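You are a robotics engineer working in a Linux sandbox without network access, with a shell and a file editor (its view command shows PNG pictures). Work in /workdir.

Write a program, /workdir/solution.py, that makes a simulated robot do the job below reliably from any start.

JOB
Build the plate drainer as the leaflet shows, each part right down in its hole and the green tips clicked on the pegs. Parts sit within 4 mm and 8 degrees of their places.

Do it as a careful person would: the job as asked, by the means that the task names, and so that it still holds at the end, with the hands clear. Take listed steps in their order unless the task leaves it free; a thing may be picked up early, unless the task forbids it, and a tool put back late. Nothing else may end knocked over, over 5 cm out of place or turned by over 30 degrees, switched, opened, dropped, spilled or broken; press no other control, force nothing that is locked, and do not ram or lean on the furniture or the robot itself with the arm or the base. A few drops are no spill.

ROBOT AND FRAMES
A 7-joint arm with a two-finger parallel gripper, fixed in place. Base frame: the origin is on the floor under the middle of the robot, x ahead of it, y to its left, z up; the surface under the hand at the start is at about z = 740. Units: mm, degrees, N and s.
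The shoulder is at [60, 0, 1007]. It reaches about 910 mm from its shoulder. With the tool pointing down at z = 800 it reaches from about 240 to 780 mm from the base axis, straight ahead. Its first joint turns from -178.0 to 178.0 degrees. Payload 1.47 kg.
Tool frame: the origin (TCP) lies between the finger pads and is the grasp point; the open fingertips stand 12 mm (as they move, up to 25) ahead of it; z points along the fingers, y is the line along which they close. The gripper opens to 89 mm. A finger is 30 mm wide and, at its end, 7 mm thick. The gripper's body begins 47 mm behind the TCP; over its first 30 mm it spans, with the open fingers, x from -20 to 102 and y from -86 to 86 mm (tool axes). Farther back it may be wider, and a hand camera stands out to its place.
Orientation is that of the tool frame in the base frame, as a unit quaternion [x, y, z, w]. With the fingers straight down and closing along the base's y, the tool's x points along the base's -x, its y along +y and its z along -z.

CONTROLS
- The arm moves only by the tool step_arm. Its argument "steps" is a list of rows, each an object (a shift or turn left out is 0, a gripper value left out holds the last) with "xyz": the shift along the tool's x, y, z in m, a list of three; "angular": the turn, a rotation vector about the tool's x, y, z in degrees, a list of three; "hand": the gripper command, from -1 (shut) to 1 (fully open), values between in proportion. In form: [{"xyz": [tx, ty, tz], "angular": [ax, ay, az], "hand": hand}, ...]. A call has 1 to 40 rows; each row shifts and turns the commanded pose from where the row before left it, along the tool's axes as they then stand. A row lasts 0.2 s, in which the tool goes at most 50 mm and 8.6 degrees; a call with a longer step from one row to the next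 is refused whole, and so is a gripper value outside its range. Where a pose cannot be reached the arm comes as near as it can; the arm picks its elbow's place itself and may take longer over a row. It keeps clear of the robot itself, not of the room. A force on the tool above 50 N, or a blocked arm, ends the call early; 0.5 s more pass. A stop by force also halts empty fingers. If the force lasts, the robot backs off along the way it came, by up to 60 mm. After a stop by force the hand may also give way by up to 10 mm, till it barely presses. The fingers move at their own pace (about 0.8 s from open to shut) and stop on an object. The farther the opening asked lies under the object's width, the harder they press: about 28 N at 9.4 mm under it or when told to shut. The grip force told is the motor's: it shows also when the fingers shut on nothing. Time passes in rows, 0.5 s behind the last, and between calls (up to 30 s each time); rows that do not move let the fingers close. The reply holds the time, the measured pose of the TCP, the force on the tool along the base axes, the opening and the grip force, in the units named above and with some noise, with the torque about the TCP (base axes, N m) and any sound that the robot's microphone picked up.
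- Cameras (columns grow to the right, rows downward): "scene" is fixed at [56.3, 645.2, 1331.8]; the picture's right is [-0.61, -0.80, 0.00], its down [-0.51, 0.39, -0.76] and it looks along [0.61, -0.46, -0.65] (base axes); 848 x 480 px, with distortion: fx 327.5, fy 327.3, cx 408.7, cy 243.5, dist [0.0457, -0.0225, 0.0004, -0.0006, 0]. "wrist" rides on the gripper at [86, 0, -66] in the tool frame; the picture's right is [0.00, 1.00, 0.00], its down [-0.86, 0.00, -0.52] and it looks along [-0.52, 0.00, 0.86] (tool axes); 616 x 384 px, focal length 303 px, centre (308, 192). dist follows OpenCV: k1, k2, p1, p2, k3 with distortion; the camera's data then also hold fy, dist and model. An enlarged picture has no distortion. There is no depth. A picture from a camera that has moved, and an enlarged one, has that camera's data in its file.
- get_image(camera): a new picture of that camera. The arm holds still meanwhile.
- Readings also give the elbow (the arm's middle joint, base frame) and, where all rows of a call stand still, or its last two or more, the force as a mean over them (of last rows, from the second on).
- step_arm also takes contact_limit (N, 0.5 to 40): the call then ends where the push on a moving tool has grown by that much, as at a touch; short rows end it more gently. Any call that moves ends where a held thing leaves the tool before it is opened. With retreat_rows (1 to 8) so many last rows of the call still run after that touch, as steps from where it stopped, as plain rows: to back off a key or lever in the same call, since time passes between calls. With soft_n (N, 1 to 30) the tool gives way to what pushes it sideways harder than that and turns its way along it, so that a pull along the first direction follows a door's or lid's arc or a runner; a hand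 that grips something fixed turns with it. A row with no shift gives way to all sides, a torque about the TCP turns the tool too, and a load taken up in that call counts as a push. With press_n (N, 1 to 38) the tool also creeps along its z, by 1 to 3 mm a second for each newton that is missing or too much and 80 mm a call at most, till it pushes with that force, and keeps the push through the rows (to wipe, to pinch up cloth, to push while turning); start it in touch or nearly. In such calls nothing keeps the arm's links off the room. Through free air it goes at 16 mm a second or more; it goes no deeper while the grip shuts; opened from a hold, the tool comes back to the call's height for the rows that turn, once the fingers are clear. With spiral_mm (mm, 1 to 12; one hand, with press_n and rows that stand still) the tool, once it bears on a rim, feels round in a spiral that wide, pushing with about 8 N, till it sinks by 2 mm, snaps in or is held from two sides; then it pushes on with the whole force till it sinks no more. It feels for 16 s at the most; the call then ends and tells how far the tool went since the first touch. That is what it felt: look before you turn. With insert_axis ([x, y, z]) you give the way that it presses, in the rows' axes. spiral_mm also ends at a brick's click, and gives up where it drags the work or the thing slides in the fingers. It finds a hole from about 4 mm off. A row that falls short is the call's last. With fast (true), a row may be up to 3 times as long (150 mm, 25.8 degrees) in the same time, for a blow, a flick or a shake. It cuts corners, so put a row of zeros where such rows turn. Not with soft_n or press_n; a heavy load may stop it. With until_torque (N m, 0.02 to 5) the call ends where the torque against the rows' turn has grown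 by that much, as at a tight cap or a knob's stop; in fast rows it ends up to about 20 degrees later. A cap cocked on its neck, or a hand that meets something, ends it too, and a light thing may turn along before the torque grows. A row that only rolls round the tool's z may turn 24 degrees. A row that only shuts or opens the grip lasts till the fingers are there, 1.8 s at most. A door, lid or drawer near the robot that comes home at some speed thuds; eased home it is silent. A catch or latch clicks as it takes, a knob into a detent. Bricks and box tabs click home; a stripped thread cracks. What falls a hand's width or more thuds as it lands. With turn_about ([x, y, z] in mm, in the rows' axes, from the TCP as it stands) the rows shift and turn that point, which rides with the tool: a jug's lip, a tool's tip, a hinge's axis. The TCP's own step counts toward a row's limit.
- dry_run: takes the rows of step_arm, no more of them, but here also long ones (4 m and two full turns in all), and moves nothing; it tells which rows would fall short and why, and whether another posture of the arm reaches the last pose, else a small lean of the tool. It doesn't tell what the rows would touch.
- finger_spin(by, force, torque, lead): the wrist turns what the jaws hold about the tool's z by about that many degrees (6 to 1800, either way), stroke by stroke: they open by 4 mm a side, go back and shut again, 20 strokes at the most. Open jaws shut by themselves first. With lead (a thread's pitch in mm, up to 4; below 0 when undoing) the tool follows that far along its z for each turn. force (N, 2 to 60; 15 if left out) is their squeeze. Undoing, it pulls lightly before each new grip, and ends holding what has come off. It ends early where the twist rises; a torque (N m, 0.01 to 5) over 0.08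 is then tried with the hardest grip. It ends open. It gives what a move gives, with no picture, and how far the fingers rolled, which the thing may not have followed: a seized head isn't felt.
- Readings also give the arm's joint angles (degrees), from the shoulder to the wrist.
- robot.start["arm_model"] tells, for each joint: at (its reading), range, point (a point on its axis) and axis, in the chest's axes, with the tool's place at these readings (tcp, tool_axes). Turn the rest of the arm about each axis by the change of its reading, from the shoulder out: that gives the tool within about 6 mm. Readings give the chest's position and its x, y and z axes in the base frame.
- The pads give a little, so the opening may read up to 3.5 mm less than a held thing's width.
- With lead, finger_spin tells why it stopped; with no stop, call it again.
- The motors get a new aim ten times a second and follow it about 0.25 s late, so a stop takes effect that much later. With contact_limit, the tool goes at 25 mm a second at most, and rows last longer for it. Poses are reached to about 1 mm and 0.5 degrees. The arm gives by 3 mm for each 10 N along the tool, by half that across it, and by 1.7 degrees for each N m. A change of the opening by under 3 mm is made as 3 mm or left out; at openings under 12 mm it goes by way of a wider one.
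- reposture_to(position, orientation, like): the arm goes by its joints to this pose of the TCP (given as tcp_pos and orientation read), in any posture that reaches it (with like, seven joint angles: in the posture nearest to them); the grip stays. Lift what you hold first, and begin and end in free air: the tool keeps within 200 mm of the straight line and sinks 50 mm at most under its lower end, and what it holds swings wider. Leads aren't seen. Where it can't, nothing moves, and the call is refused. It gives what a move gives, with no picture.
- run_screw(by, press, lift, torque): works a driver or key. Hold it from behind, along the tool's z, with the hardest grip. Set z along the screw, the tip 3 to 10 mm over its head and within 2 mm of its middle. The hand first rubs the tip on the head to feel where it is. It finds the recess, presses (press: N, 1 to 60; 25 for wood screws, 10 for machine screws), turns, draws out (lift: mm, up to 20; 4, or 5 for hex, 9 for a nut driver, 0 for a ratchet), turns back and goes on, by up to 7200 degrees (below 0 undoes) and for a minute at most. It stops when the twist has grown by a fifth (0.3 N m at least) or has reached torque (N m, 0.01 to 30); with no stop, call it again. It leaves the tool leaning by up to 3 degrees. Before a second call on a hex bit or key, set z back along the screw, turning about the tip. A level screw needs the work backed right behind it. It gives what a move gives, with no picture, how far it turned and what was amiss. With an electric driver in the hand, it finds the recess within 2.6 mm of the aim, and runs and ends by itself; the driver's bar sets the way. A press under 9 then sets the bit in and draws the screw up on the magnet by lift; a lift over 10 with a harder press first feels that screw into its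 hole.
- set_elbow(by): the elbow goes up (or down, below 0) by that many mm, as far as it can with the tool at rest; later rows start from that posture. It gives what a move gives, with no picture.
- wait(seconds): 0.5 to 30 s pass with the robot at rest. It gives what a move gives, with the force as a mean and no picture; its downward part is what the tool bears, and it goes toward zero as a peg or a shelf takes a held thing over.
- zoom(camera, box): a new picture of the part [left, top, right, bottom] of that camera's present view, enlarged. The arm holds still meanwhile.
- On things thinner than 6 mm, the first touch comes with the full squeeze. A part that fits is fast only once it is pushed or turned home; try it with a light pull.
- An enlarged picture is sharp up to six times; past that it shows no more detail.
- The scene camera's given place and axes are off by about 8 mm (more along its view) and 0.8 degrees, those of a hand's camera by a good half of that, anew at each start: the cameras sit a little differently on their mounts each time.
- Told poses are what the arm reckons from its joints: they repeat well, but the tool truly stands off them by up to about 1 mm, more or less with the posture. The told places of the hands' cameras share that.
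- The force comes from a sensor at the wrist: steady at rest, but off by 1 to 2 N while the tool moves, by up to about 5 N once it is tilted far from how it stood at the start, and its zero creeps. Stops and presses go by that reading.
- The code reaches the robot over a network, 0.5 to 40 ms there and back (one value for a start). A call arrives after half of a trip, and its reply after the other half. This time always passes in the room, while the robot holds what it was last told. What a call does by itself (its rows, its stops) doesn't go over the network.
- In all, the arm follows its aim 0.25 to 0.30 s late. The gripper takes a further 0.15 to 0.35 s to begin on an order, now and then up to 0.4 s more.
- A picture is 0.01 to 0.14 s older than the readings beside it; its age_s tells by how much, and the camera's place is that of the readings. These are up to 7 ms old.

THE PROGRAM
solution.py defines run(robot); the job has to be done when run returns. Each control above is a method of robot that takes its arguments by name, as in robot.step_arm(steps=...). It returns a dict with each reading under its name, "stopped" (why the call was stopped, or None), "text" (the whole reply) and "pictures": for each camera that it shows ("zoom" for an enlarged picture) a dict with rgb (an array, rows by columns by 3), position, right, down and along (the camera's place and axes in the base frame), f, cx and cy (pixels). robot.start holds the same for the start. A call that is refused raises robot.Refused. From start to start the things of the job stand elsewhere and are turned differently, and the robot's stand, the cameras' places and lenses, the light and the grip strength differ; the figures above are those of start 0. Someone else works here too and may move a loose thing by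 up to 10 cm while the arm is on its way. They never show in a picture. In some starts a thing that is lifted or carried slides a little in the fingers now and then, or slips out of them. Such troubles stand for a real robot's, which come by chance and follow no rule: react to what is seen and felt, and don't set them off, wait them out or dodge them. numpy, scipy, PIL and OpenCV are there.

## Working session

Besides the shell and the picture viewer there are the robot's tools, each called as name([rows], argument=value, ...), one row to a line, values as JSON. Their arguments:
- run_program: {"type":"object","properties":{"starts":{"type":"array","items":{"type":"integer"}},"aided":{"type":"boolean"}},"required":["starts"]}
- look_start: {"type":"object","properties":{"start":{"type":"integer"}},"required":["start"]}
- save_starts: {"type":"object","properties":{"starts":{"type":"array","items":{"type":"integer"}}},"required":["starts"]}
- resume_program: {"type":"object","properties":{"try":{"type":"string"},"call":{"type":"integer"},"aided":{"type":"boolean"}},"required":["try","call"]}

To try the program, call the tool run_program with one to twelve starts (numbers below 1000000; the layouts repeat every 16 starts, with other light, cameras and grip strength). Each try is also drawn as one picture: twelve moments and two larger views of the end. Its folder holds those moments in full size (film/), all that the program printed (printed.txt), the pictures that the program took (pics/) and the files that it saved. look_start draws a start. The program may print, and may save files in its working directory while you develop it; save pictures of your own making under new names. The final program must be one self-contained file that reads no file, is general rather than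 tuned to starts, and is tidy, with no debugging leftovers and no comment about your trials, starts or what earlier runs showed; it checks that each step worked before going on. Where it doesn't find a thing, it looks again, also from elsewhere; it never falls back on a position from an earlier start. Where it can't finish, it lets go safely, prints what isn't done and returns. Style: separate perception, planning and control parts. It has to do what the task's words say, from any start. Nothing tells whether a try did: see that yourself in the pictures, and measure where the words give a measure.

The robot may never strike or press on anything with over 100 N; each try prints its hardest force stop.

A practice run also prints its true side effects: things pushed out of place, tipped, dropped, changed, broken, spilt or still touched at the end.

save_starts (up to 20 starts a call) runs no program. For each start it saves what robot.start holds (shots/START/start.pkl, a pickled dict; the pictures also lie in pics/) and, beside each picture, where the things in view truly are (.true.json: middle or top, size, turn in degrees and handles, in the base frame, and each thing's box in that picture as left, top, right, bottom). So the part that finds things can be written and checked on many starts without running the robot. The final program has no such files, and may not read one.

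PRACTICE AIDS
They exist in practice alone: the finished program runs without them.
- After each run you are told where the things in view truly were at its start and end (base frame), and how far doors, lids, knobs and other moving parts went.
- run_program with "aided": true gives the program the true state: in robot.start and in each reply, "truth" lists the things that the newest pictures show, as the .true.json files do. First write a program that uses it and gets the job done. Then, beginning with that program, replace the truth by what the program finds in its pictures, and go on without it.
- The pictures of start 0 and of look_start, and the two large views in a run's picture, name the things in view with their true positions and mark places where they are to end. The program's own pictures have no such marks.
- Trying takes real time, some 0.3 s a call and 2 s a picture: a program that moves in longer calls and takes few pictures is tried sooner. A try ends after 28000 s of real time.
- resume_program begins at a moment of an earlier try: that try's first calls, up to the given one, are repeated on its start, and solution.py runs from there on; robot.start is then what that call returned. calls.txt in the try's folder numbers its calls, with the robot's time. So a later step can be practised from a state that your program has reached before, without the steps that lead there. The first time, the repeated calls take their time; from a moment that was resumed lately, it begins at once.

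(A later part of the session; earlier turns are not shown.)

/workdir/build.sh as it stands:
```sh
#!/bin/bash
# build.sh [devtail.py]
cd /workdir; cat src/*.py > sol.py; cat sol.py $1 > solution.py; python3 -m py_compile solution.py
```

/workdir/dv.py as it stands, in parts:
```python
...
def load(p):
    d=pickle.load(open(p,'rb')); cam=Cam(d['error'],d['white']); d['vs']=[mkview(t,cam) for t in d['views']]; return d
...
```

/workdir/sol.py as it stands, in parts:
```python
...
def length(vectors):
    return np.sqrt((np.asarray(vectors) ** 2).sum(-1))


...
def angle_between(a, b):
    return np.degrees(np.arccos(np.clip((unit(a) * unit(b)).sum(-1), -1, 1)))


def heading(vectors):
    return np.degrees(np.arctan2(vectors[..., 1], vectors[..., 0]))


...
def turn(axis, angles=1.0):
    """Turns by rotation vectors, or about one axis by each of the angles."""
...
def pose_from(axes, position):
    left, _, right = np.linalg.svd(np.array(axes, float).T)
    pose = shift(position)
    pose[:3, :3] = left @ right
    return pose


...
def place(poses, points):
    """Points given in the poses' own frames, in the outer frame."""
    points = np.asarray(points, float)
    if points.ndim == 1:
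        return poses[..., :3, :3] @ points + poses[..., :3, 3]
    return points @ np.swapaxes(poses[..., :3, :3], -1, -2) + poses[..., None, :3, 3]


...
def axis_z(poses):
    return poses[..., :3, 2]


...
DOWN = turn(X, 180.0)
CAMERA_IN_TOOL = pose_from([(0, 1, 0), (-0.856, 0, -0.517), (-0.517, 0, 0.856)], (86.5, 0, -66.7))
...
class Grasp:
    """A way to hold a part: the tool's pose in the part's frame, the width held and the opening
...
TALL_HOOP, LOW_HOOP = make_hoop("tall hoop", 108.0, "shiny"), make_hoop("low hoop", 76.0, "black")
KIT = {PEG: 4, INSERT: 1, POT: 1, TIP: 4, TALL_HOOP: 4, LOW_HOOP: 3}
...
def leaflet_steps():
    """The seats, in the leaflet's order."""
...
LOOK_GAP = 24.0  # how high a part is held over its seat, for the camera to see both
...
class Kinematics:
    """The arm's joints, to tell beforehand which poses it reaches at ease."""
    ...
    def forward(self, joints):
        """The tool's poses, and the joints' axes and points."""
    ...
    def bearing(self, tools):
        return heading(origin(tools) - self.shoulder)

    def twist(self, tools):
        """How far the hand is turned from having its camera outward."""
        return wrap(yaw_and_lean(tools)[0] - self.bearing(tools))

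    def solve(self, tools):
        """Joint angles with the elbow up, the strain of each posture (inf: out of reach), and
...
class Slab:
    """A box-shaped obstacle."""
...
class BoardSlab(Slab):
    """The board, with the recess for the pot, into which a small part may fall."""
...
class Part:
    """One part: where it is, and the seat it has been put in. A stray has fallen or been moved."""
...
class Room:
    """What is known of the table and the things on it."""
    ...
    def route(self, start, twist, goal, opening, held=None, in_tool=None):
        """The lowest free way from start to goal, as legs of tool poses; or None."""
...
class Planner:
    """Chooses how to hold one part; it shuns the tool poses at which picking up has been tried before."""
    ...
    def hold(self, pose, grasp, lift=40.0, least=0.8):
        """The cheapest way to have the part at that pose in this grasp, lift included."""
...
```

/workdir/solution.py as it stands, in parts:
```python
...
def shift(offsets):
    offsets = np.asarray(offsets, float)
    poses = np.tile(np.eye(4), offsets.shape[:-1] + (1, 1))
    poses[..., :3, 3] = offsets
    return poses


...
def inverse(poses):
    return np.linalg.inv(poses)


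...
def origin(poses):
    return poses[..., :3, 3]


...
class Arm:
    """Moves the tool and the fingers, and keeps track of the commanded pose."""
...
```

```bash
cd /workdir && cat src/40_planning*
```

```text
# =============================================================================
# Planning
# =============================================================================

STAND_OFF = 70.0
LOOK_GAP = 24.0  # how high a part is held over its seat, for the camera to see both
EASY, AWKWARD, LAST_RESORT = 3.0, 7.0, 35.0


class Kinematics:
    """The arm's joints, to tell beforehand which poses it reaches at ease."""

    def __init__(self, start):
        model, chest = start["arm_model"], pose_from(start["chest axes"], start["chest position"])
        self.zero, self.limits = np.array(model["at"]), np.array(model["range"])
        self.points = place(chest, model["point"])
        self.axes = unit(np.array(model["axis"]) @ chest[:3, :3].T)
        self.home = chest @ pose_from(model["tool_axes"], model["tcp"])
        self.shoulder = self.points[0]

    def forward(self, joints):
        """The tool's poses, and the joints' axes and points."""
        moved, axes, points = np.tile(np.eye(4), (len(joints), 1, 1)), [], []
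        for axis, point, angles in zip(self.axes, self.points, (joints - self.zero).T):
            axes.append(moved[:, :3, :3] @ axis)
            points.append(place(moved, point))
            moved = moved @ shift(point) @ turn(axis, angles) @ shift(-point)
        return moved @ self.home, np.stack(axes, 1), np.stack(points, 1)

    def bearing(self, tools):
        return heading(origin(tools) - self.shoulder)

    def twist(self, tools):
        """How far the hand is turned from having its camera outward."""
        return wrap(yaw_and_lean(tools)[0] - self.bearing(tools))

    def solve(self, tools):
        """Joint angles with the elbow up, the strain of each posture (inf: out of reach), and
        balls round the forearm."""
        joints = np.tile([0.0, 10, 0, 100, 0, 80, 0], (len(tools), 1))
        joints[:, 0], joints[:, 6] = self.bearing(tools), -self.twist(tools)
        for step in range(30):
            poses, axes, points = self.forward(joints)
            miss = np.hstack([(origin(tools) - origin(poses)) / 5, turn_of(tools @ inverse(poses))])
            slopes = np.concatenate([np.radians(np.cross(axes, origin(poses)[:, None] - points)) / 5, axes], 2)
            elbow_up = np.eye(7)[2] * (0.01 if step < 20 else 0.0)
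            matrix = slopes @ np.swapaxes(slopes, 1, 2) + np.diag(elbow_up + (0.02 if step < 8 else 0.002))
            change = np.linalg.solve(matrix, slopes @ miss[..., None] - (elbow_up * joints)[..., None])[..., 0]
            joints += change / np.maximum(1, abs(change).max(1, keepdims=True) / 25)
            joints = np.clip(joints, self.limits[:, 0] + 4, self.limits[:, 1] - 4)
            joints[:, 3] = np.clip(joints[:, 3], 34, 168)
        strain = (np.maximum(0, 55 - joints[:, 3]) / 10 + np.maximum(0, joints[:, 3] - 150) / 10
                  + np.maximum(0, abs(joints[:, 6]) - 110) / 25 + np.maximum(0, abs(joints[:, 4]) - 60) / 40
                  + np.maximum(0, 25 - joints[:, 5]) / 25 + abs(joints[:, 2]) / 40)
        strain[length(miss) > 0.3] = np.inf
        forearm = np.stack([points[:, 4] + (points[:, 3] - points[:, 4]) * share for share in (0, 0.2, 0.4)], 1)
        return joints, strain, forearm


def yaw_and_lean(tools):
    """A tool's orientation as a heading with the fingers down, then a lean (a rotation vector)."""
    lean = swing(-Z, axis_z(tools))
    return heading((turn(-lean) @ tools)[..., :3, 0]), lean


def tool_poses(positions, yaws, leans):
    return shift(positions) @ turn(leans) @ turn(Z, yaws) @ DOWN


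def straight(start, goal, step=45.0, spin=None):
    """Poses along a straight way, without the first. The hand turns by spin, else the short way."""
    (yaw, lean), (last_yaw, last_lean) = yaw_and_lean(start), yaw_and_lean(goal)
    spin = wrap(last_yaw - yaw) if spin is None else spin
    way = origin(goal) - origin(start)
    count = int(max(length(way) / step, (abs(spin) + length(last_lean - lean)) / 8.0)) + 1
    shares = np.arange(1, count + 1)[:, None] / count
    return tool_poses(origin(start) + shares * way, yaw + shares[:, 0] * spin, lean + shares * (last_lean - lean))


def looking_at(target, distances, yaws, tilts):
    """Tool poses that have the target in the middle of what the camera sees beyond the fingers."""
    tools = turn(Z, yaws) @ DOWN @ turn(Y, tilts)
    spots = np.asarray(distances, float)[..., None] * unit(np.array([0, -0.16, 1.0]))
    return shift(target - origin(tools @ CAMERA_IN_TOOL @ shift(spots))) @ tools


def box_edges(boxes, step):
    points = []
    for low, high in boxes:
        grid = lattice(*[span(a, b, step) for a, b in zip(low, high)])
        points.append(grid[(np.isclose(grid, low) | np.isclose(grid, high)).sum(1) >= 2])
    return np.vstack(points)


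class Slab:
    """A box-shaped obstacle."""

    def __init__(self, pose, low, high):
        self.pose, self.low, self.high = pose, np.array(low, float), np.array(high, float)

    def distance(self, points):
        return box_distance(place(inverse(self.pose), points), self.low, self.high)

    def top_at(self, points):
        """The height of its top over or under the points; -inf beside it."""
        local = place(inverse(self.pose), points)[..., :2]
        inside = ((local > self.low[:2]) & (local < self.high[:2])).all(-1)
        return np.where(inside, self.pose[2, 3] + self.high[2], -np.inf)

    def seam(self):
        """Balls along the edges on which it stands, where a thin shadow runs."""
        corners = lattice(*zip(self.low[:2], self.high[:2]), self.low[2:])[[0, 1, 3, 2, 0]]
        return balls_along(place(self.pose, corners), 1.5)


class BoardSlab(Slab):
    """The board, with the recess for the pot, into which a small part may fall."""

    def __init__(self, pose):
        super().__init__(pose, (*-BOARD_HALF, -BOARD_THICKNESS), (*BOARD_HALF, 0))

    def within_recess(self, points):
        """How far the points lie inside the recess's wall and over its floor."""
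        local = place(inverse(self.pose), points) - (*POT_SEAT, -HOLE_DEPTH)
        return RECESS_RADIUS - length(local[..., :2]), local[..., 2]

    def distance(self, points):
        return np.maximum(super().distance(points), np.minimum(*self.within_recess(points)))

    def top_at(self, points):
        return super().top_at(points) - HOLE_DEPTH * (self.within_recess(points)[0] > 0)


class Part:
    """One part: where it is, and the seat it has been put in. A stray has fallen or been moved."""

    def __init__(self, kind, pose, stray=False):
        self.kind, self.pose, self.seat = kind, pose, None
        self.stray, self.seen_closely = stray, False

    @property
    def upright(self):
        return axis_z(self.pose)[2] > 0.9

    @property
    def in_holder(self):
        return self.kind in HELD_UPRIGHT and self.upright

    @property
    def middle(self):
        return place(self.pose, self.kind.middle)

    def balls(self):
        return np.column_stack([place(self.pose, self.kind.balls[:, :3]), self.kind.balls[:, 3]])


def balls_of(parts):
    return np.vstack([np.zeros((0, 4))] + [part.balls() for part in parts])


class Room:
    """What is known of the table and the things on it."""

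    def __init__(self, kinematics, level):
        self.kinematics = kinematics
        self.board = None
        self.table_level = level
        self.supports, self.fixtures, self.parts = [], [], []
        self.column = Slab(shift(kinematics.shoulder), (-85, -85, -400), (85, 85, 90))

    def slabs(self):
        table = Slab(np.eye(4), (-3000, -3000, 0), (3000, 3000, self.table_level))
        return [table, self.column] + self.supports + self.fixtures

    def level_at(self, points):
        """The height of what a thing at these places would rest on."""
        return np.max([slab.top_at(points) for slab in self.supports], axis=0, initial=self.table_level)

    def settled(self, kind, pose):
        """The pose raised out of its support, into which a fit may reach a little."""
        balls = Part(kind, pose).balls()
        depths = self.level_at(balls[:, :3]) - balls[:, 2] + balls[:, 3]
        return shift(depths[depths < 7].max(initial=0) * Z) @ pose

    def laid_flat(self, kind, pose):
        """A hoop's pose made flat on its support, if it is nearly so; else None."""
        centres, middle = place(pose, kind.balls[:, :3]), place(pose, kind.middle)
        levels, normal = self.level_at(centres), pose[:3, 1] * np.sign(pose[2, 1])
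        level = levels.max()
        if (levels > level - 1).mean() < 0.65 or abs(centres[:, 2] - level - WIRE / 2).max() > 8:
            return None
        return shift((*middle[:2], level + WIRE / 2)) @ turn(swing(normal, Z)) @ shift(-middle) @ pose

    def spots(self, centre, radius, step):
        """Places round the centre at which a thing may rest; near a step, on both levels."""
        offsets = lattice(span(-radius, radius, step), span(-radius, radius, step), [0])
        spots = centre + offsets[length(offsets) <= radius]
        levels = self.level_at(spots + circle(step + 4, 0, 6)[:, None])
        low, high = (np.column_stack([spots[:, :2], level]) for level in (levels.min(0), levels.max(0)))
        return np.vstack([low, high[high[:, 2] > low[:, 2]]])

    def perches(self):
        """Poses of a tip that hangs cocked on the top of a seated peg."""
        tops = [part.pose @ shift((PEG.height - 4) * Z) for part in self.parts if part.seat and part.kind is PEG]
        near, leans = (-4, 0, 4), span(-45, 45, 15)
        return np.reshape([variants(top, top, near, near, near, leans, leans) for top in tops], (-1, 4, 4))

    def from_edge(self, points):
        """How far the points are from the mat's near side, soon behind which the table ends."""
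        return place(inverse(self.supports[0].pose), points)[..., 0] + MAT_HALF[0]

    def roominess(self, spots, but):
        """How far round each spot the ground is level and bare."""
        balls = self.balls(but)
        gaps = [(length(spots[:, None, :2] - balls[:, :2]) - balls[:, 3]).min(1, initial=np.inf)]
        gaps += [slab.distance(spots + 10 * Z) for slab in self.fixtures]
        gaps += [abs(box_distance(place(inverse(slab.pose), spots)[:, :2], slab.low[:2], slab.high[:2]))
                 for slab in self.supports]
        return np.min(gaps + [self.from_edge(spots)], axis=0)

    def move_board(self, pose):
        """The board has been pushed, and with it all that is seated."""
        for part in self.parts:
            if part.seat:
                part.pose = pose @ inverse(self.board) @ part.pose
        self.board = self.supports[1].pose = pose

    def is_taken(self, kind, pose):
        """Whether a part at this pose would lie in a known one that it could be mistaken for."""
        balls = Part(kind, pose).balls()
        others = balls_of(part for part in self.parts if kind.colour in (None, part.kind.colour))
        gaps = length(balls[:, None, :3] - others[:, :3]) - balls[:, 3:] - others[:, 3]
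        return (gaps < -4).any() or (gaps < 3).any(1).mean() > 0.5

    def balls(self, but=None):
        return balls_of(part for part in self.parts if part is not but)

    def hand_clearance(self, tools, opening, but=None):
        """The least gap between the hand and everything else. All but the pads count 3 mm larger."""
        boxes = np.concatenate([finger_boxes(opening), BODY_BOXES])
        boxes[2:] += np.array([[-3.0], [3.0]])
        points = place(tools, np.vstack([box_edges(boxes[:2], 8.0), box_edges(boxes[2:], 40.0)]))
        gaps = np.min([slab.distance(points).min(-1) for slab in self.slabs()], axis=0)
        balls = self.balls(but)
        balls = balls[length(balls[:, None, :3] - origin(tools)).min(1) < 220]
        if len(balls):
            local = place(inverse(tools), balls[:, :3])
            for low, high in boxes:
                gaps = np.minimum(gaps, (box_distance(local, low, high) - balls[:, 3]).min(-1))
        return gaps

    def ball_clearance(self, centres, radii, but=None):
        """The least gap between each set of balls and everything else."""
        gaps = np.min([(slab.distance(centres) - radii).min(-1) for slab in self.slabs()], axis=0)
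        balls = self.balls(but)
        for index, some in enumerate(centres):
            near = balls[length(balls[:, :3] - some.mean(0)) < 150]
            if len(near):
                gaps[index] = min(gaps[index], ((length(near[:, None, :3] - some) - radii).T - near[:, 3]).min())
        return gaps

    def clearance(self, tools, opening, held, in_tool):
        """The least gap between the hand, with the part that it may hold, and everything else."""
        gaps = self.hand_clearance(tools, opening, held)
        if held:
            centres = place(tools @ in_tool, held.kind.balls[:, :3])
            gaps = np.minimum(gaps, self.ball_clearance(centres, held.kind.balls[:, 3], held))
        return gaps

    def hides(self, point, tools, but):
        """For each tool pose, whether something stands between the camera and the point."""
        sights = point + span(0.1, 0.9, 0.05)[:, None] * (origin(tools @ CAMERA_IN_TOOL) - point)[:, None]
        return self.ball_clearance(sights, 5.0, but) < 0

    def arm_strain(self, tools, but=None):
        """The cost of holding the tool there: inf if it is out of reach or the forearm hits something."""
        _, strain, forearm = self.kinematics.solve(tools)
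        strain[self.ball_clearance(forearm, 55.0, but) < 5] = np.inf
        return strain

    def costs(self, ways, opening, but=None, least=0.8):
        """The cost of each way, given as a few tool poses that must all be free and in reach."""
        costs = np.where((axis_z(ways[:, 0])[:, 2] < 0.1) & (abs(self.kinematics.twist(ways[:, 0])) < 165),
                         0.0, np.inf)
        for stage in range(ways.shape[1]):
            open_ = np.isfinite(costs)
            if open_.any():
                gaps = self.hand_clearance(shift(1.5 * Z) @ ways[open_, stage], opening, but)
                costs[open_] += np.where(gaps < least, np.inf, np.maximum(0, 8 - gaps) / 8)
        open_ = np.isfinite(costs)
        if open_.any():
            strain = self.arm_strain(ways[open_].reshape(-1, 4, 4), but)
            costs[open_] += strain.reshape(-1, ways.shape[1]).max(1)
        return costs

    def way_out(self, tool, opening, held, in_tool):
        """The shift that draws a part out of its holder, or from among what it lies in, so that it can be lifted."""
        if held.in_holder:
            return 30 * axis_z(held.pose)

        def freedom(way):
            path = np.vstack([span(0.1, 1, 0.07)[:, None] * way, way + np.outer(span(6, 90, 6), Z)])
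            return min(0.5, self.clearance(shift(path) @ tool, opening, held, in_tool).min()) - length(way[:2]) / 100

        if freedom(30 * Z) > 0:
            return 30 * Z
        directions = np.vstack([circle(1, 1.5, 8), circle(1, 0.4, 12), np.outer((1, -1), axis_z(held.pose))])
        return max([30 * Z] + [reach * way for way in unit(directions) for reach in (25, 50, 90) if way[2] > -0.1],
                   key=freedom)

    def route(self, start, twist, goal, opening, held=None, in_tool=None):
        """The lowest free way from start to goal, as legs of tool poses; or None."""
        kinematics = self.kinematics
        spin = kinematics.twist(goal) - twist + wrap(kinematics.bearing(goal) - kinematics.bearing(start))

        def raised(pose, level, inward):
            toward = (kinematics.shoulder - origin(pose)) * (1, 1, 0)
            return shift(Z * max(0, level - pose[2, 3]) + unit(toward) * inward * (length(toward) > 550)) @ pose

        at_ends = self.clearance(np.stack([start, goal]), opening, held, in_tool)
        levels = min(start[2, 3], goal[2, 3]) + np.arange(0, 330, 30)
        # Away from the two ends the gap has to widen: briskly, if there is such a way.
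        for widening, level, inward in lattice((0.2, 0.02), levels, (0, 90)):
            first, last = raised(start, level, inward), raised(goal, level, inward)
            poses = np.concatenate([straight(start, first, 12.0), straight(first, last, 20.0, spin),
                                    straight(last, goal, 12.0)])
            ways = length(origin(poses) - origin(np.stack([start, goal]))[:, None])
            slack = 0.5 if widening > 0.1 else np.maximum(0.5, at_ends - 2)
            needed = np.minimum(12, ((at_ends - slack)[:, None] + widening * ways).min(0))
            ahead = (ways[0] > 70) & (abs(kinematics.twist(poses)) < 165)
            if ((self.clearance(poses, opening, held, in_tool) >= needed).all()
                    and np.isfinite(self.arm_strain(np.r_[poses[ahead][::2], [goal]], held)).all()):
                legs = [straight(start, first), straight(first, last, spin=spin), straight(last, goal)]
                return [leg for leg, (a, b) in zip(legs, ((start, first), (first, last), (last, goal)))
                        if not np.allclose(a, b)]
        return None

    def viewpoint(self, tool, target, distance, opening, earlier=(), axis=None):
        """A tool pose from which the camera sees the target: near the present one, but from
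        another direction than the earlier ones, and along the axis if there is one."""
        yaws, tilts, ranges = lattice(np.arange(0, 360, 20), (-30, -15, 0, 15, 30), (distance, distance + 70)).T
        tools = looking_at(target, ranges, yaws, tilts)
        sights = target - origin(tools @ CAMERA_IN_TOOL)
        costs = (self.costs(tools[:, None], opening, least=25.0) + (ranges - distance) / 70
                 + abs(self.kinematics.twist(tools) - self.kinematics.twist(tool)) / 120 + abs(tilts - 5) / 60)
        for eye in earlier:
            costs += np.maximum(0, 35 - angle_between(sights, target - eye)) / 6
        if axis is not None:
            costs += 15 * np.maximum(0, 0.7 - abs(unit(sights) @ axis))
        return tools[costs.argmin()] if np.isfinite(costs.min()) else None


class Plan:
    """How a part is picked up; with a stopover, it is put down there to be taken anew."""

    def __init__(self, cost=np.inf, grasp=None, tool=None):
        self.cost, self.grasp, self.tool, self.stopover = cost, grasp, tool, None


class Planner:
    """Chooses how to hold one part; it shuns the tool poses at which picking up has been tried before."""

    def __init__(self, room, part, tried=()):
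        self.room, self.part, self.tried, self.known = room, part, tried, {}

    def hold(self, pose, grasp, lift=40.0, least=0.8):
        """The cheapest way to have the part at that pose in this grasp, lift included."""
        key = (pose.tobytes(), grasp)
            room, kind = self.room, self.part.kind
            tools = pose @ kind.spins @ grasp.pose
            ways = np.stack([tools, tools @ shift(-35 * Z), tools @ shift(-STAND_OFF * Z), shift(lift * Z) @ tools], 1)
            costs = room.costs(ways, grasp.opening, self.part, least)
            for tool in self.tried:
                miss = inverse(tool) @ tools
                costs += 3.0 * ((length(origin(miss)) < 12) & (length(turn_of(miss)) < 25))
            for foot in place(pose, kind.feet) + (lift - LOOK_GAP) * Z:
                costs += 1.0 * room.hides(foot, ways[:, 3], self.part)
            if kind is TIP:
                costs += 3.0 * room.hides(place(pose, kind.middle), ways[:, 2], self.part)
            self.known[key] = Plan(costs.min(), grasp, tools[costs.argmin()])

    def carry(self, start, goal, lift=40.0, seating=False):
        """The cheapest grasp that suits both poses."""
        best = Plan()
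        for grasp in self.part.kind.grasps:
            cost = grasp.cost + seating * grasp.poor_view
            if cost < best.cost:
                pick = self.hold(start, grasp)
                if cost + pick.cost < best.cost:
                    cost += pick.cost + self.hold(goal, grasp, lift).cost
                    best = Plan(cost, grasp, pick.tool) if cost < best.cost else best
        return best

    def free_spots(self, roomy):
        """A few places on the mat or beyond its ends: in easy reach, and if possible so many mm clear all round."""
        room, mat = self.room, self.room.supports[0]
        spots = place(mat.pose, lattice(span(-120, 120, 12), span(-600, 600, 12), [0]))
        spots[:, 2] = room.level_at(spots)
        spots = spots[spots[:, 2] < mat.pose[2, 3] + 1]
        reach = length((spots - room.kinematics.shoulder)[:, :2])
        costs = (abs(reach - 500) / 100 + length(spots - self.part.middle) / 600
                 + np.maximum(0, roomy - room.roominess(spots, self.part)) / 10)
        for _ in range(5):
            spot = spots[costs.argmin()]
            costs[length(spots - spot) < 110] = np.inf
            yield spot

    def resting_on(self, spot, poses):
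        """The poses, shifted to rest with their lowest point on the spot, as far as it has room for them."""
        kind = self.part.kind
        for pose in poses:
            lowest = (place(pose, kind.balls[:, :3])[:, 2] - kind.balls[:, 3]).min()
            pose = shift(spot - (*place(pose, kind.middle)[:2], lowest)) @ pose
            if (self.room.roominess(place(pose, kind.balls[:, :3]), self.part) > kind.balls[:, 3] + 3).all():
                yield pose

    def asides(self, pose):
        """Poses on free spots for a part that hangs at that pose, and may topple when it is let go."""
        for spot in self.free_spots(self.part.kind.height):
            yield from self.resting_on(spot, turn(Z, (0, 60, -60, 120, -120)) @ pose)

    def plan(self, home, lift):
        part, kind = self.part, self.part.kind
        best = self.carry(part.pose, home, lift, seating=True)
        if best.grasp is None and all(np.isinf(self.hold(part.pose, grasp).cost) for grasp in kind.grasps):
            return best
        stances = [kind.standing] * (kind not in HELD_UPRIGHT) + list(turn(Z, np.arange(0, 360, 45)) @ kind.lying)
        for index, spot in enumerate(self.free_spots(kind.size + 5)):
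            if best.cost < (2.5 if index else 1) * AWKWARD:
                break
            for stopover in self.resting_on(spot, stances):
                cost = self.carry(stopover, home, lift, seating=True).cost
                if cost < best.cost - AWKWARD / 2:
                    # Fingers that reach under a thin part have to let go of it a little above the mat.
                    stopover = shift((0, 0, 0 if kind.round else 9)) @ stopover
                    first = self.carry(part.pose, stopover)
                    if cost + first.cost < best.cost:
                        best, first.stopover = first, stopover
                        best.cost += cost
        # Wherever it topples from a free spot, it will be easier to take than here.
        for stopover in self.asides(part.pose) if best.grasp is None else ():
            best = self.carry(part.pose, stopover)
            if best.grasp:
                best.stopover, best.cost = stopover, best.cost + LAST_RESORT
                break
        return best

    def drag(self):
        """A tool pose that has the shut fingertips on the part, just past a high point of it, and the shift
        that draws it farthest toward the arm; or None."""
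        room, balls = self.room, self.part.balls()
        inward = unit((room.kinematics.shoulder - self.part.middle) * (1, 1, 0))
        yaws, tilts = lattice((-25, 0, 25), (15, 30, 45, 58)).T
        hands = turn(Z, heading(-inward) + yaws) @ DOWN @ turn(Y, tilts) @ shift((PAD_HALF, 0, -fingertip(0.0)))
        tops = balls[:, :3] + np.outer(balls[:, 3], Z) - 5 * inward
        tools = (shift(tops)[:, None] @ hands).reshape(-1, 4, 4)
        costs = room.costs(shift(np.outer((4, LOOK_GAP), Z)) @ tools[:, None], 0.0)
        costs += np.repeat(length((tops - self.part.middle)[:, :2]) / 8 - tops[:, 2], len(hands))
        ways = np.outer((90, 60, 30), inward) @ np.swapaxes(turn(Z, span(-60, 60, 15))[:, :3, :3], 1, 2)
        best = np.argsort(costs)[:8]
        for way in sorted(ways.reshape(-1, 3), key=lambda way: -way @ inward):
            path = shift(span(0.2, 1, 0.1)[:, None] * way + 4 * Z)
            centres = place(path, balls[:, :3])
            if room.from_edge(centres).min() > 40 and room.ball_clearance(centres, balls[:, 3], self.part).min() > 0:
                for tool in tools[best[np.isfinite(costs[best])]]:
                    if room.hand_clearance(path @ tool, 0.0, self.part).min() > 1:
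                        return tool, way
        return None
```

```bash
cd /workdir && python3 mkdev.py upto=hoop5
```

```text
(no output)
```

run_program(starts=[202])

```text
start 202: the program ran to its end; ended at 546 s after 346 calls; force stops 0; side effects: none; picture: runs/051_start202/film.png
truly, at the start (base frame, mm): tall plate hoop middle [93.0, 741.0, 804.0], turned -45.0 degrees; tall plate hoop middle [140.0, 695.0, 804.0], turned -45.0 degrees; tall plate hoop middle [163.0, 671.0, 804.0], turned -45.0 degrees; tall plate hoop middle [210.0, 625.0, 804.0], turned -45.0 degrees; low saucer hoop middle [119.0, 716.0, 788.0], turned -45.0 degrees; low saucer hoop middle [189.0, 646.0, 788.0], turned -45.0 degrees; low saucer hoop middle [235.0, 599.0, 788.0], turned -45.0 degrees; glass peg middle [513.0, 258.0, 807.0], turned -45.0 degrees; glass peg middle [552.0, 218.0, 807.0], turned -45.0 degrees; glass peg middle [592.0, 179.0, 807.0], turned -45.0 degrees; glass peg middle [631.0, 139.0, 807.0], turned -45.0 degrees; cutlery pot middle [615.0, 325.0, 797.0], turned -45.0 degrees; pot drain insert middle [765.0, 445.0, 756.0], turned -46.0 degrees; peg tip middle [417.0, 197.0, 761.0], turned 140.0 degrees; peg tip middle [474.0, 116.0, 761.0], turned 119.0 degrees; peg tip middle [520.0, 87.0, 761.0], turned -166.0 degrees
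truly, at the end (base frame, mm): tall plate hoop middle [326.0, 467.0, 812.0], turned -45.0 degrees; tall plate hoop middle [304.0, 489.0, 812.0], turned -45.0 degrees; tall plate hoop middle [283.0, 510.0, 812.0], turned -45.0 degrees; tall plate hoop middle [262.0, 531.0, 812.0], turned -45.0 degrees; low saucer hoop middle [119.0, 716.0, 788.0], turned -45.0 degrees; low saucer hoop middle [189.0, 646.0, 788.0], turned -45.0 degrees; low saucer hoop middle [347.0, 446.0, 796.0], turned 135.0 degrees; glass peg middle [356.0, 589.0, 815.0], turned 168.0 degrees; glass peg middle [412.0, 532.0, 815.0], turned -9.0 degrees; glass peg middle [469.0, 476.0, 815.0], turned -11.0 degrees; glass peg middle [526.0, 419.0, 815.0], turned 63.0 degrees; cutlery pot middle [615.0, 325.0, 797.0], turned -45.0 degrees; pot drain insert middle [765.0, 445.0, 756.0], turned -46.0 degrees; peg tip middle [356.0, 589.0, 872.0], turned 6.0 degrees; peg tip middle [412.0, 532.0, 872.0], turned -6.0 degrees; peg tip middle [469.0, 476.0, 871.0], turned 23.0 degrees
The plate drainer is built.  hoop 5 {'press 4 ': 10, 'press 7 ': 4, 'check q': 34, 'snap': 4}
cpu 59 calls 346
```

```bash
cd /workdir && sed -n '/== hoop 3/,$p' runs/051_start202/log.txt | cut -c1-260; sed -n 236,262p runs/051_start202/calls.txt | awk '{printf "%s:%s:%s  ", $1,$2,$4}'
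```

```text
== hoop 3 t 416.2 # 257
  plan 0.1 lean 11 twist -39 grasp 1 stop None cpu 0.3
  confirm q 0.87 moved [ 0.44 -0.04  0.02] tilt 8.8
  inhand q 0.88 foot [-0.22 -0.26  0.51] rot [0.58 0.24 0.24] w 6.0
  mouth q 0.79 [-0.1  -0.53 -0.2 ] tilt 0.0
  press 4 #272 from [[-0.2, 0.3, 2.2], [-0.2, 0.7, 2.3]] to [[-0.7, 0.2, -9.6], [-0.7, 0.6, -9.7]] F [-0.3, 0.0, -1.4] dt 2.1
  press 8 #273 from [[-0.7, 0.2, -9.6], [-0.7, 0.6, -9.7]] to [[0.5, 0.6, -18.7], [0.5, 1.0, -18.6]] F [-0.9, -0.3, 5.2] dt 2.3
  press 2.6 #277 from [[0.5, 0.6, -18.7], [0.5, 1.0, -18.6]] to [[-0.3, 0.2, -18.7], [-0.3, 0.5, -18.6]] F [-0.3, 0.3, -0.6] dt 7.8
  check q 0.84 off [-0.46 -1.41 -0.01] tilt 1.3
  check q 0.81 off [-0.66 -1.27 -1.3 ] tilt 1.2
  confirm q 0.80 moved [-0.08 -0.39 -0.1 ] tilt 1.5
  press 8 #288 from [[-0.0, 0.3, -17.6], [-0.0, 0.8, -17.7]] to [[0.5, 1.6, -18.5], [0.5, 2.3, -18.5]] F [-3.2, -2.7, 7.6] dt 1.7
  press 2.6 #289 from [[0.5, 1.6, -18.5], [0.5, 2.3, -18.5]] to [[0.5, 0.5, -18.6], [0.5, 1.1, -18.5]] F [-1.0, -0.3, 1.7] dt 2.0
  check q 0.81 off [ 0.54  0.14 -0.01] tilt 0.3
  check q 0.81 off [ 0.31  0.31 -1.39] tilt 0.4
== hoop 4 t 462.6 # 292
  plan 0.5 lean 28 twist -42 grasp 3 stop None cpu 0.5
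  confirm q 0.87 moved [-3.54  2.06 -0.24] tilt 9.1
  inhand q 0.92 foot [-0.39  0.08  0.23] rot [ 0.48 -0.13  0.12] w 6.0
  mouth q 0.72 [ 0.2  -0.47 -0.34] tilt 0.0
  press 4 #307 from [[-0.3, -0.6, 2.3], [-0.3, -0.8, 2.1]] to [[-0.1, -0.2, -8.6], [-0.1, -0.2, -8.7]] F [-0.3, 0.1, -1.7] dt 2.1
  press 8 #308 from [[-0.1, -0.2, -8.6], [-0.1, -0.2, -8.7]] to [[0.5, 0.9, -19.0], [0.5, 1.0, -18.9]] F [-2.2, -1.6, 6.3] dt 2.6
  press 2.6 #309 from [[0.5, 0.9, -19.0], [0.5, 1.0, -18.9]] to [[0.5, 0.2, -19.0], [0.5, 0.1, -18.9]] F [-0.9, -0.3, 1.6] dt 1.9
  check q 0.87 off [ 0.49  2.93 -0.08] tilt 3.2
  check q 0.87 off [ 0.51  2.92 -0.04] tilt 3.2
  confirm q 0.80 moved [-0.27 -0.41 -0.06] tilt 3.4
  press 8 #320 from [[-0.0, 0.6, -16.6], [-0.0, 0.2, -17.0]] to [[-0.1, 1.1, -18.4], [-0.1, 1.0, -18.8]] F [-3.6, -3.1, 7.9] dt 1.7
  press 2.6 #321 from [[-0.1, 1.1, -18.4], [-0.1, 1.0, -18.8]] to [[-0.2, 0.4, -18.4], [-0.2, 0.1, -18.9]] F [-0.9, -0.3, 1.7] dt 1.9
  check q 0.79 off [ 0.14  0.03 -0.02] tilt 0.4
  check q 0.82 off [-0.54  0.51 -3.71] tilt 0.6
== hoop 5 t 507.2 # 324
  plan 1.6 lean 20 twist 151 grasp 1 stop None cpu 1.3
  confirm q 0.81 moved [ 0.65  1.69 -0.24] tilt 0.2
  inhand q 0.87 foot [-1.34  0.4  -0.05] rot [ 0.21 -0.25  0.23] w 5.6
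  mouth q 0.67 [ 0.2  -0.25 -0.17] tilt 0.0
  press 4 #340 from [[-0.1, -0.5, 2.5], [-0.1, -0.5, 2.5]] to [[0.1, -0.0, -10.0], [0.1, 0.0, -10.0]] F [-0.3, 0.0, -1.2] dt 2.1
  press 8 #341 from [[0.1, -0.0, -10.0], [0.1, 0.0, -10.0]] to [[0.3, 0.7, -19.9], [0.3, 0.7, -19.7]] F [-2.7, -1.7, 5.3] dt 2.4
  press 2.6 #342 from [[0.3, 0.7, -19.9], [0.3, 0.7, -19.7]] to [[0.3, -0.2, -19.8], [0.3, -0.2, -19.7]] F [-0.9, 0.0, 1.8] dt 1.9
  check q 0.85 off [ 0.61 -0.51 -0.07] tilt 0.6
  check q 0.89 off [-0.02 -0.15 -2.09] tilt 0.1
The plate drainer is built.
236:386.2:step_arm  237:388.3:step_arm  238:390.9:step_arm  239:392.8:step_arm  240:394.7:step_arm  241:396.7:step_arm  242:398.6:step_arm  243:399.8:step_arm  244:401.1:step_arm  245:401.1:zoom  246:402.4:step_arm  247:403.3:step_arm  248:403.3:zoom  249:405.4:step_arm  250:407.5:step_arm  251:408.8:step_arm  252:410.0:step_arm  253:411.7:step_arm  254:413.7:step_arm  255:414.8:step_arm  256:416.2:step_arm  257:416.2:zoom  258:417.4:step_arm  259:419.2:step_arm  260:419.2:zoom  261:421.2:step_arm  262:423.3:step_arm  
```

```bash
cd /workdir && ./build.sh && cat >> solution.py <<'EOF'


def run(robot):
    np.set_printoptions(precision=1, suppress=True, linewidth=170)
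    print(robot.start['text'])
    print({k: v for k, v in robot.start.items() if k not in ('text', 'pictures')})
    arm = Arm(robot)
    for d in ((0, 0, 30), (0, 0, -30), (0, -30, 0), (30, 0, 0), (-30, 0, 0), (0, 30, 0)):
        move = inverse(arm.pose) @ shift(d) @ arm.pose
        r = robot.dry_run(steps=[{"xyz": (origin(move) / 1000).tolist()}])
        print(d, r['text'][:400], {k: v for k, v in r.items() if k not in ('text', 'pictures')})
EOF
```

```text
(no output)
```

resume_program(try="050_start202", call=249)

```text
start 202: the program ran to its end; ended at 403 s after 6 calls; force stops 0; side effects: drainer hoop0 is still touched; picture: runs/052_start202/film.png
truly, at the start (base frame, mm): tall plate hoop middle [93.0, 741.0, 804.0], turned -45.0 degrees; tall plate hoop middle [140.0, 695.0, 804.0], turned -45.0 degrees; tall plate hoop middle [163.0, 671.0, 804.0], turned -45.0 degrees; tall plate hoop middle [210.0, 625.0, 804.0], turned -45.0 degrees; low saucer hoop middle [119.0, 716.0, 788.0], turned -45.0 degrees; low saucer hoop middle [189.0, 646.0, 788.0], turned -45.0 degrees; low saucer hoop middle [235.0, 599.0, 788.0], turned -45.0 degrees; glass peg middle [513.0, 258.0, 807.0], turned -45.0 degrees; glass peg middle [552.0, 218.0, 807.0], turned -45.0 degrees; glass peg middle [592.0, 179.0, 807.0], turned -45.0 degrees; glass peg middle [631.0, 139.0, 807.0], turned -45.0 degrees; cutlery pot middle [615.0, 325.0, 797.0], turned -45.0 degrees; pot drain insert middle [765.0, 445.0, 756.0], turned -46.0 degrees; peg tip middle [417.0, 197.0, 761.0], turned 140.0 degrees; peg tip middle [474.0, 116.0, 761.0], turned 119.0 degrees; peg tip middle [520.0, 87.0, 761.0], turned -166.0 degrees
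truly, at the end (base frame, mm): tall plate hoop middle [86.0, 654.0, 1024.0], turned -45.0 degrees; tall plate hoop middle [305.0, 488.0, 812.0], turned -45.0 degrees; tall plate hoop middle [283.0, 510.0, 812.0], turned -45.0 degrees; tall plate hoop middle [262.0, 531.0, 812.0], turned -45.0 degrees; low saucer hoop middle [119.0, 716.0, 788.0], turned -45.0 degrees; low saucer hoop middle [189.0, 646.0, 788.0], turned -45.0 degrees; low saucer hoop middle [235.0, 599.0, 788.0], turned -45.0 degrees; glass peg middle [412.0, 532.0, 815.0], turned -10.0 degrees; glass peg middle [468.0, 476.0, 815.0], turned -20.0 degrees; glass peg middle [525.0, 419.0, 815.0], turned -10.0 degrees; cutlery pot middle [615.0, 325.0, 797.0], turned -45.0 degrees; pot drain insert middle [765.0, 445.0, 756.0], turned -46.0 degrees; peg tip middle [356.0, 589.0, 871.0], turned 17.0 degrees; peg tip middle [412.0, 532.0, 871.0], turned -7.0 degrees; peg tip middle [469.0, 476.0, 871.0], turned 23.0 degrees; peg tip middle [525.0, 419.0, 871.0], turned 38.0 degrees
t_force': [-0.1, -0.4, -1.2], 'torque': [0.09, 0.01, 0.02], 'width': 5.6, 'gripper_force': 26.3, 'joint angles': [84.7, 62.8, 10.0, -0.6, -0.5, 110.9, 43.7], 'elbow': [77.0, 284.1, 1095.1], "joints allow a turn about the tool's z of": [130.0, -210.0], 'chest position': [0.0, 0.1, 1007.2], 'chest axes': [[1.0, 0.0, 0.0], [0.0, 1.0, 0.0], [0.0, 0.0, 1.0]], 'arm_model': {'at': [51.08, -27.81, 0.53, 129.65, 0.24, 78.15, -128.52], 'range': [[-175.0, 175.0], [-116.0, 118.0], [-175.0, 175.0], [-3.0, 181.0], [-175.0, 175.0], [-95.0, 178.0], [-175.0, 175.0]], 'point': [[60.0, 0.0, 0.0], [60.0, 0.0, 0.0], [-25.9, -106.3, 259.2], [2.9, -69.9, 283.7], [221.3, 205.0, 289.2], [221.3, 205.0, 289.2], [268.6, 264.5, 192.2]], 'axis': [[0.0, 0.0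, 1.0], [-0.778, 0.6283, 0.0], [-0.2931, -0.363, 0.8845], [-0.7831, 0.6219, -0.0043], [0.6094, 0.7659, -0.2052], [-0.7826, 0.6226, -0.0003], [0.0003, -0.0001, -1.0]], 'slides': [False, False, False, False, False, False, False], 'tcp': [268.6, 264.5, 42.4], 'tool_axes': [[-1.0, -0.0003, -0.0003], [-0.0003, 1.0, -0.0001], [0.0003, -0.0001, -1.0]]}}
(0, 0, 30) every row is in reach {'stopped': None, 'every row is in reach': ''}
(0, 0, -30) would fall short: row 1 (row 1: joint 4 at its end (1 is at the shoulder); short by 21.0 mm and 0.0 degrees; another posture of the arm reaches the last pose) {'stopped': None, 'would fall short': 'row 1 (row 1: joint 4 at its end (1 is at the shoulder); short by 21.0 mm and 0.0 degrees; another posture of the arm reaches the last pose)'}
(0, -30, 0) would fall short: row 1 (row 1: joint 4 at its end (1 is at the shoulder); short by 26.0 mm and 0.0 degrees; another posture of the arm reaches the last pose) {'stopped': None, 'would fall short': 'row 1 (row 1: joint 4 at its end (1 is at the shoulder); short by 26.0 mm and 0.0 degrees; another posture of the arm reaches the last pose)'}
(30, 0, 0) every row is in reach {'stopped': None, 'every row is in reach': ''}
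(-30, 0, 0) every row is in reach {'stopped': None, 'every row is in reach': ''}
(0, 30, 0) would fall short: row 1 (row 1: the arm is stretched; short by 12.0 mm and 0.0 degrees; no clear posture reaches the last pose from here; it does with the tool turned by [15.0, 0.0, -2.0] degrees about the base axes) {'stopped': None, 'would fall short': 'row 1 (row 1: the arm is stretched; short by 12.0 mm and 0.0 degrees; no clear posture reaches the last pose from here; it does with the tool turned by [15.0, 0.0, -2.0] degrees about the base axes)'}
```

```bash
cd /workdir && head -c 1800 runs/052_start202/printed.txt; echo; cat > tmp/t207.py <<'EOF'
import json
exec(open('sol.py').read())
np.set_printoptions(precision=1, suppress=True, linewidth=170)
start={'chest position': [0.0, 0.1, 1007.2], 'chest axes': [[1.0, 0.0, 0.0], [0.0, 1.0, 0.0], [0.0, 0.0, 1.0]], 'arm_model': {'at': [51.08, -27.81, 0.53, 129.65, 0.24, 78.15, -128.52], 'range': [[-175.0, 175.0], [-116.0, 118.0], [-175.0, 175.0], [-3.0, 181.0], [-175.0, 175.0], [-95.0, 178.0], [-175.0, 175.0]], 'point': [[60.0, 0.0, 0.0], [60.0, 0.0, 0.0], [-25.9, -106.3, 259.2], [2.9, -69.9, 283.7], [221.3, 205.0, 289.2], [221.3, 205.0, 289.2], [268.6, 264.5, 192.2]], 'axis': [[0.0, 0.0, 1.0], [-0.778, 0.6283, 0.0], [-0.2931, -0.363, 0.8845], [-0.7831, 0.6219, -0.0043], [0.6094, 0.7659, -0.2052], [-0.7826, 0.6226, -0.0003], [0.0003, -0.0001, -1.0]], 'slides': [False, False, False, False, False, False, False], 'tcp': [268.6, 264.5, 42.4], 'tool_axes': [[-1.0, -0.0003, -0.0003], [-0.0003, 1.0, -0.0001], [0.0003, -0.0001, -1.0]]}}
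K=Kinematics(start)
j=json.load(open('runs/050_start202/pics/280_zoom.json'))
cam=pose_from([j['right'],j['down'],j['along']],j['position'])
tool=cam@inverse(CAMERA_IN_TOOL)
print(tool)
for name,t in (('standoff',tool),('pick',tool@shift(70*Z)),('lift',shift(30*Z)@tool@shift(70*Z))):
    q,s,_=K.solve(t[None]); print(name,origin(t),q,s)
q=np.array([[84.7, 62.8, 10.0, -0.6, -0.5, 110.9, 43.7]])
T=K.forward(q)[0]; print(T, K.solve(T)[:2])
for q4 in (-3,10,20,23,26,34,40,45,50,55,60):
    q[0,3]=q4; p=K.forward(q)[2][0]; print(q4,length(p[4]-p[0]))
EOF
python3 tmp/t207.py
```

```text
t: 402.6
tcp_pos: [82.7, 655.6, 1089.5]
orientation: [0.92, 0.379, -0.042, -0.087]
wrist_force: [-0.1, -0.4, -1.2]
torque: [0.09, 0.01, 0.02]
width: 5.6
gripper_force: 26.3
joint angles: [84.7, 62.8, 10.0, -0.6, -0.5, 110.9, 43.7]
elbow: [77.0, 284.1, 1095.1]
joints allow a turn about the tool's z of: [130.0, -210.0]
chest position: [0.0, 0.1, 1007.2]
chest axes: [[1.0, 0.0, 0.0], [0.0, 1.0, 0.0], [0.0, 0.0, 1.0]]
{'stopped': None, 't': 402.6, 'tcp_pos': [82.7, 655.6, 1089.5], 'orientation': [0.92, 0.379, -0.042, -0.087], 'wrist_force': [-0.1, -0.4, -1.2], 'torque': [0.09, 0.01, 0.02], 'width': 5.6, 'gripper_force': 26.3, 'joint angles': [84.7, 62.8, 10.0, -0.6, -0.5, 110.9, 43.7], 'elbow': [77.0, 284.1, 1095.1], "joints allow a turn about the tool's z of": [130.0, -210.0], 'chest position': [0.0, 0.1, 1007.2], 'chest axes': [[1.0, 0.0, 0.0], [0.0, 1.0, 0.0], [0.0, 0.0, 1.0]], 'arm_model': {'at': [51.08, -27.81, 0.53, 129.65, 0.24, 78.15, -128.52], 'range': [[-175.0, 175.0], [-116.0, 118.0], [-175.0, 175.0], [-3.0, 181.0], [-175.0, 175.0], [-95.0, 178.0], [-175.0, 175.0]], 'point': [[60.0, 0.0, 0.0], [60.0, 0.0, 0.0], [-25.9, -106.3, 259.2], [2.9, -69.9, 283.7], [221.3, 205.0, 289.2], [221.3,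 205.0, 289.2], [268.6, 264.5, 192.2]], 'axis': [[0.0, 0.0, 1.0], [-0.778, 0.6283, 0.0], [-0.2931, -0.363, 0.8845], [-0.7831, 0.6219, -0.0043], [0.6094, 0.7659, -0.2052], [-0.7826, 0.6226, -0.0003], [0.0003, -0.0001, -1.0]], 'slides': [False, False, False, False, False, False, False], 'tcp': [268.6, 264.5, 42.4], 'tool_axes': [[-1.0, -0.0003, -0.0003], [-0.0003, 1.0, -0.0001], [0.0003, -0.0001, -1.0]]}}
(0, 0, 30) every row is in reach {'stopped': None, 'every row is in reach': ''}
(0, 0, -30) would fall short: row 1 (row 1: joint 4 at its end (1 is at the shoulder); short by 21.0 m
[[  0.7   0.7  -0.2 112.6]
 [  0.7  -0.7   0.2 722.8]
 [ -0.   -0.3  -0.9 937.9]
 [  0.    0.    0.    1. ]]
standoff [112.6 722.8 937.9] [[81.3 46.7  0.  58.  17.3 64.7 30.4]] [0.]
pick [ 96.  739.1 871.9] [[83.1 53.2  0.  57.4 18.  58.5 30.2]] [0.]
lift [ 96.  739.1 901.9] [[83.  52.1  0.  54.5 17.3 62.4 31.5]] [0.]
[[[   0.7    0.7   -0.1   83.2]
  [   0.7   -0.7    0.1  656. ]
  [  -0.    -0.2   -1.  1089.5]
  [   0.     0.     0.     1. ]]] (array([[84.7, 37.4,  0. , 46.3,  8.9, 89.7, 40.3]]), array([0.9]))
-3 632.459446457154
10 644.7714746996461
20 648.645478572644
23 648.851966537623
26 648.6167792387242
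34 645.8325409232697
40 641.6924549623466
45 636.9077196842092
50 630.919453210533
55 623.7393095356155
60 615.3812752838923
```

```bash
cd /workdir && cat >> tmp/t207.py <<'EOF'
import pickle
ST=pickle.load(open('runs/051_start202/state_hoop4.pkl','rb'))
KN={k.name:k for k in KIT}
R=Room(K,ST['level']); R.board=ST['board']; R.parts=[Part(KN[n],p) for n,p,_ in ST['parts']]
R.supports=[Slab(*x) for x in ST['supports']]; R.supports[1]=BoardSlab(R.board); R.fixtures=[Slab(*x) for x in ST['fixtures']]
part=min([p for p in R.parts if p.kind is TALL_HOOP],key=lambda p:length(p.middle-(93,741,804)))
print(part.middle, axis_z(part.pose))
seat=[s for s in leaflet_steps() if s.name=='hoop 4'][0]
mouth=shift(place(R.board,seat.mouth))@turn(Z,heading(R.board[:3,0])); home=mouth@shift(-seat.depth*Z)
pick=tool@shift(70*Z)
in_tool=inverse(pick)@part.pose
print(inverse(in_tool)); 
for i,g in enumerate(TALL_HOOP.grasps[:6]): print(i,origin(g.pose),axis_z(g.pose),g.cost)
g=Grasp(inverse(in_tool),6,30)
plan=Planner(R,part).hold(home,g,seat.depth+LOOK_GAP,least=-3); print(plan.cost, K.twist(plan.tool))
spin=inverse(home)@plan.tool@in_tool
goal=mouth@shift(LOOK_GAP*Z)@spin@inverse(in_tool)
st=shift(30*axis_z(part.pose))@pick
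print('goal',goal,K.twist(st),K.twist(goal))
import time; t=time.time()
legs=R.route(st,K.twist(st),goal,6,part,in_tool); print(time.time()-t)
def show(legs):
    if legs is None: print(None); return
    for leg in legs:
        q,s,_=K.solve(leg)
        for T,a,b in zip(leg,q,s): print(origin(T),round(angle_between(axis_z(T),-Z)),a,b)
        print()
show(legs)
above = shift(K.shoulder) @ turn(Z, K.bearing(st)) @ shift((430, 0, 80)) @ DOWN
show(R.route(st,K.twist(st),above,6,part,in_tool))
EOF
python3 tmp/t207.py | tail -n +25
```

```text
 [ -0.   -0.9   0.4  -7.7]
 [ -0.   -0.4  -0.9 121.5]
 [  0.    0.    0.    1. ]]
0 [  0.    5.6 120.4] [ 0.  -0.3 -0.9] 0.0
1 [  0.   -5.6 120.4] [ 0.   0.3 -0.9] 0.0
2 [  0.    8.7 118.9] [ 0.  -0.5 -0.8] 0.5
3 [  0.   -8.7 118.9] [ 0.   0.5 -0.8] 0.5
4 [  4.2   5.4 119.8] [-0.3 -0.3 -0.9] 0.75
5 [ -4.2   5.4 119.8] [ 0.3 -0.3 -0.9] 0.75
0.3115262876948349 -14.809083747913746
goal [[  0.7   0.6  -0.3 331.2]
 [  0.7  -0.7   0.3 460.9]
 [ -0.   -0.4  -0.9 922.3]
 [  0.    0.    0.    1. ]] -42.431628212970224 -14.809083747913746
0.897651195526123
[ 93.3 718.1 939.3] 19 [83.  44.3  0.  61.9 17.3 62.8 31.6] 5.170613863426994e-09
[ 92.3 695.6 976.8] 19 [82.8 37.3  0.  67.4 17.1 64.3 31.9] 2.118152431434032e-09
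[  91.2  673.1 1014.3] 19 [82.5 31.2  0.  71.1 16.8 66.7 32.4] 7.827375307635651e-10
[  90.2  650.7 1051.8] 19 [82.2 25.8  0.  73.2 16.5 69.9 33.1] 1.9513042124694708e-10

[ 124.6  623.5 1051.8] 20 [78.4 20.6  0.  80.7 18.  68.5 28.4] 1.118780583866553e-10
[ 159.   596.4 1051.8] 21 [74.2 16.4 -0.  86.4 19.5 68.1 23.5] 1.6676958423655304e-11
[ 193.5  569.3 1051.8] 21 [69.8 13.1 -0.  90.8 20.8 68.4 18.5] 1.9724497189681871e-10
[ 227.9  542.2 1051.8] 22 [65.1 10.6 -0.  93.8 22.  69.4 13.5] 4.2498277044583163e-10
[ 262.4  515.1 1051.8] 22 [60.1  9.  -0.  95.8 23.  70.9  8.5] 6.730901903559959e-10
[ 296.8  488.  1051.8] 23 [55.   8.1 -0.  96.6 23.8 72.8  3.6] 8.925007749663078e-10
[ 331.2  460.9 1051.8] 24 [49.8  8.1 -0.  96.4 24.4 75.1 -1.2] 1.0310179368119325e-09

[ 331.2  460.9 1008.6] 24 [ 50.2   8.9  -0.  102.2  25.4  68.9  -3.8] 7.296504039080957e-10
[331.2 460.9 965.5] 24 [ 50.6  10.7  -0.  106.9  26.6  63.   -6.5] 1.9786287536439768e-10
[331.2 460.9 922.3] 24 [ 51.   13.3   0.  110.5  28.3  57.2  -9.4] 7.539692583319045e-10

[ 94.3 740.6 931.8] 19 [83.  52.3  0.  49.5 16.7 67.1 33. ] 0.5527136868912702
[ 94.3 740.6 961.8] 19 [82.8 53.2  0.  43.1 16.1 72.4 34.5] 1.1911675066936276

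[ 92.5 701.7 977.5] 17 [83.3 40.6  0.  61.1 14.4 68.3 28.9] 1.5950786479452677e-09
[ 90.7 662.8 993.2] 15 [83.7 31.5  0.  72.6 12.4 67.3 24.2] 6.006467330566704e-10
[  88.9  624.  1008.8] 12 [84.1 23.5  0.  81.5 10.2 67.7 20. ] 1.6883780877512284e-10
[  87.1  585.1 1024.5] 10 [84.6 16.2 -0.  88.7  8.1 69.1 15.9] 5.0127933919134315e-11
[  85.3  546.2 1040.2] 7 [85.1  9.4 -0.  94.8  5.9 71.3 12. ] 1.9037439721169797e-10
[  83.5  507.4 1055.9] 5 [85.7  2.9 -0.  99.8  3.9 74.2  8. ] 3.2739250874286446e-10
[  81.7  468.5 1071.5] 2 [ 86.5  -3.4  -0.  104.    1.9  77.8   4. ] 4.352463986589741e-10
[  79.9  429.6 1087.2] 0 [ 87.4  -9.4   0.  107.4   0.   82.    0. ] 1.1756748091151011e-11
```

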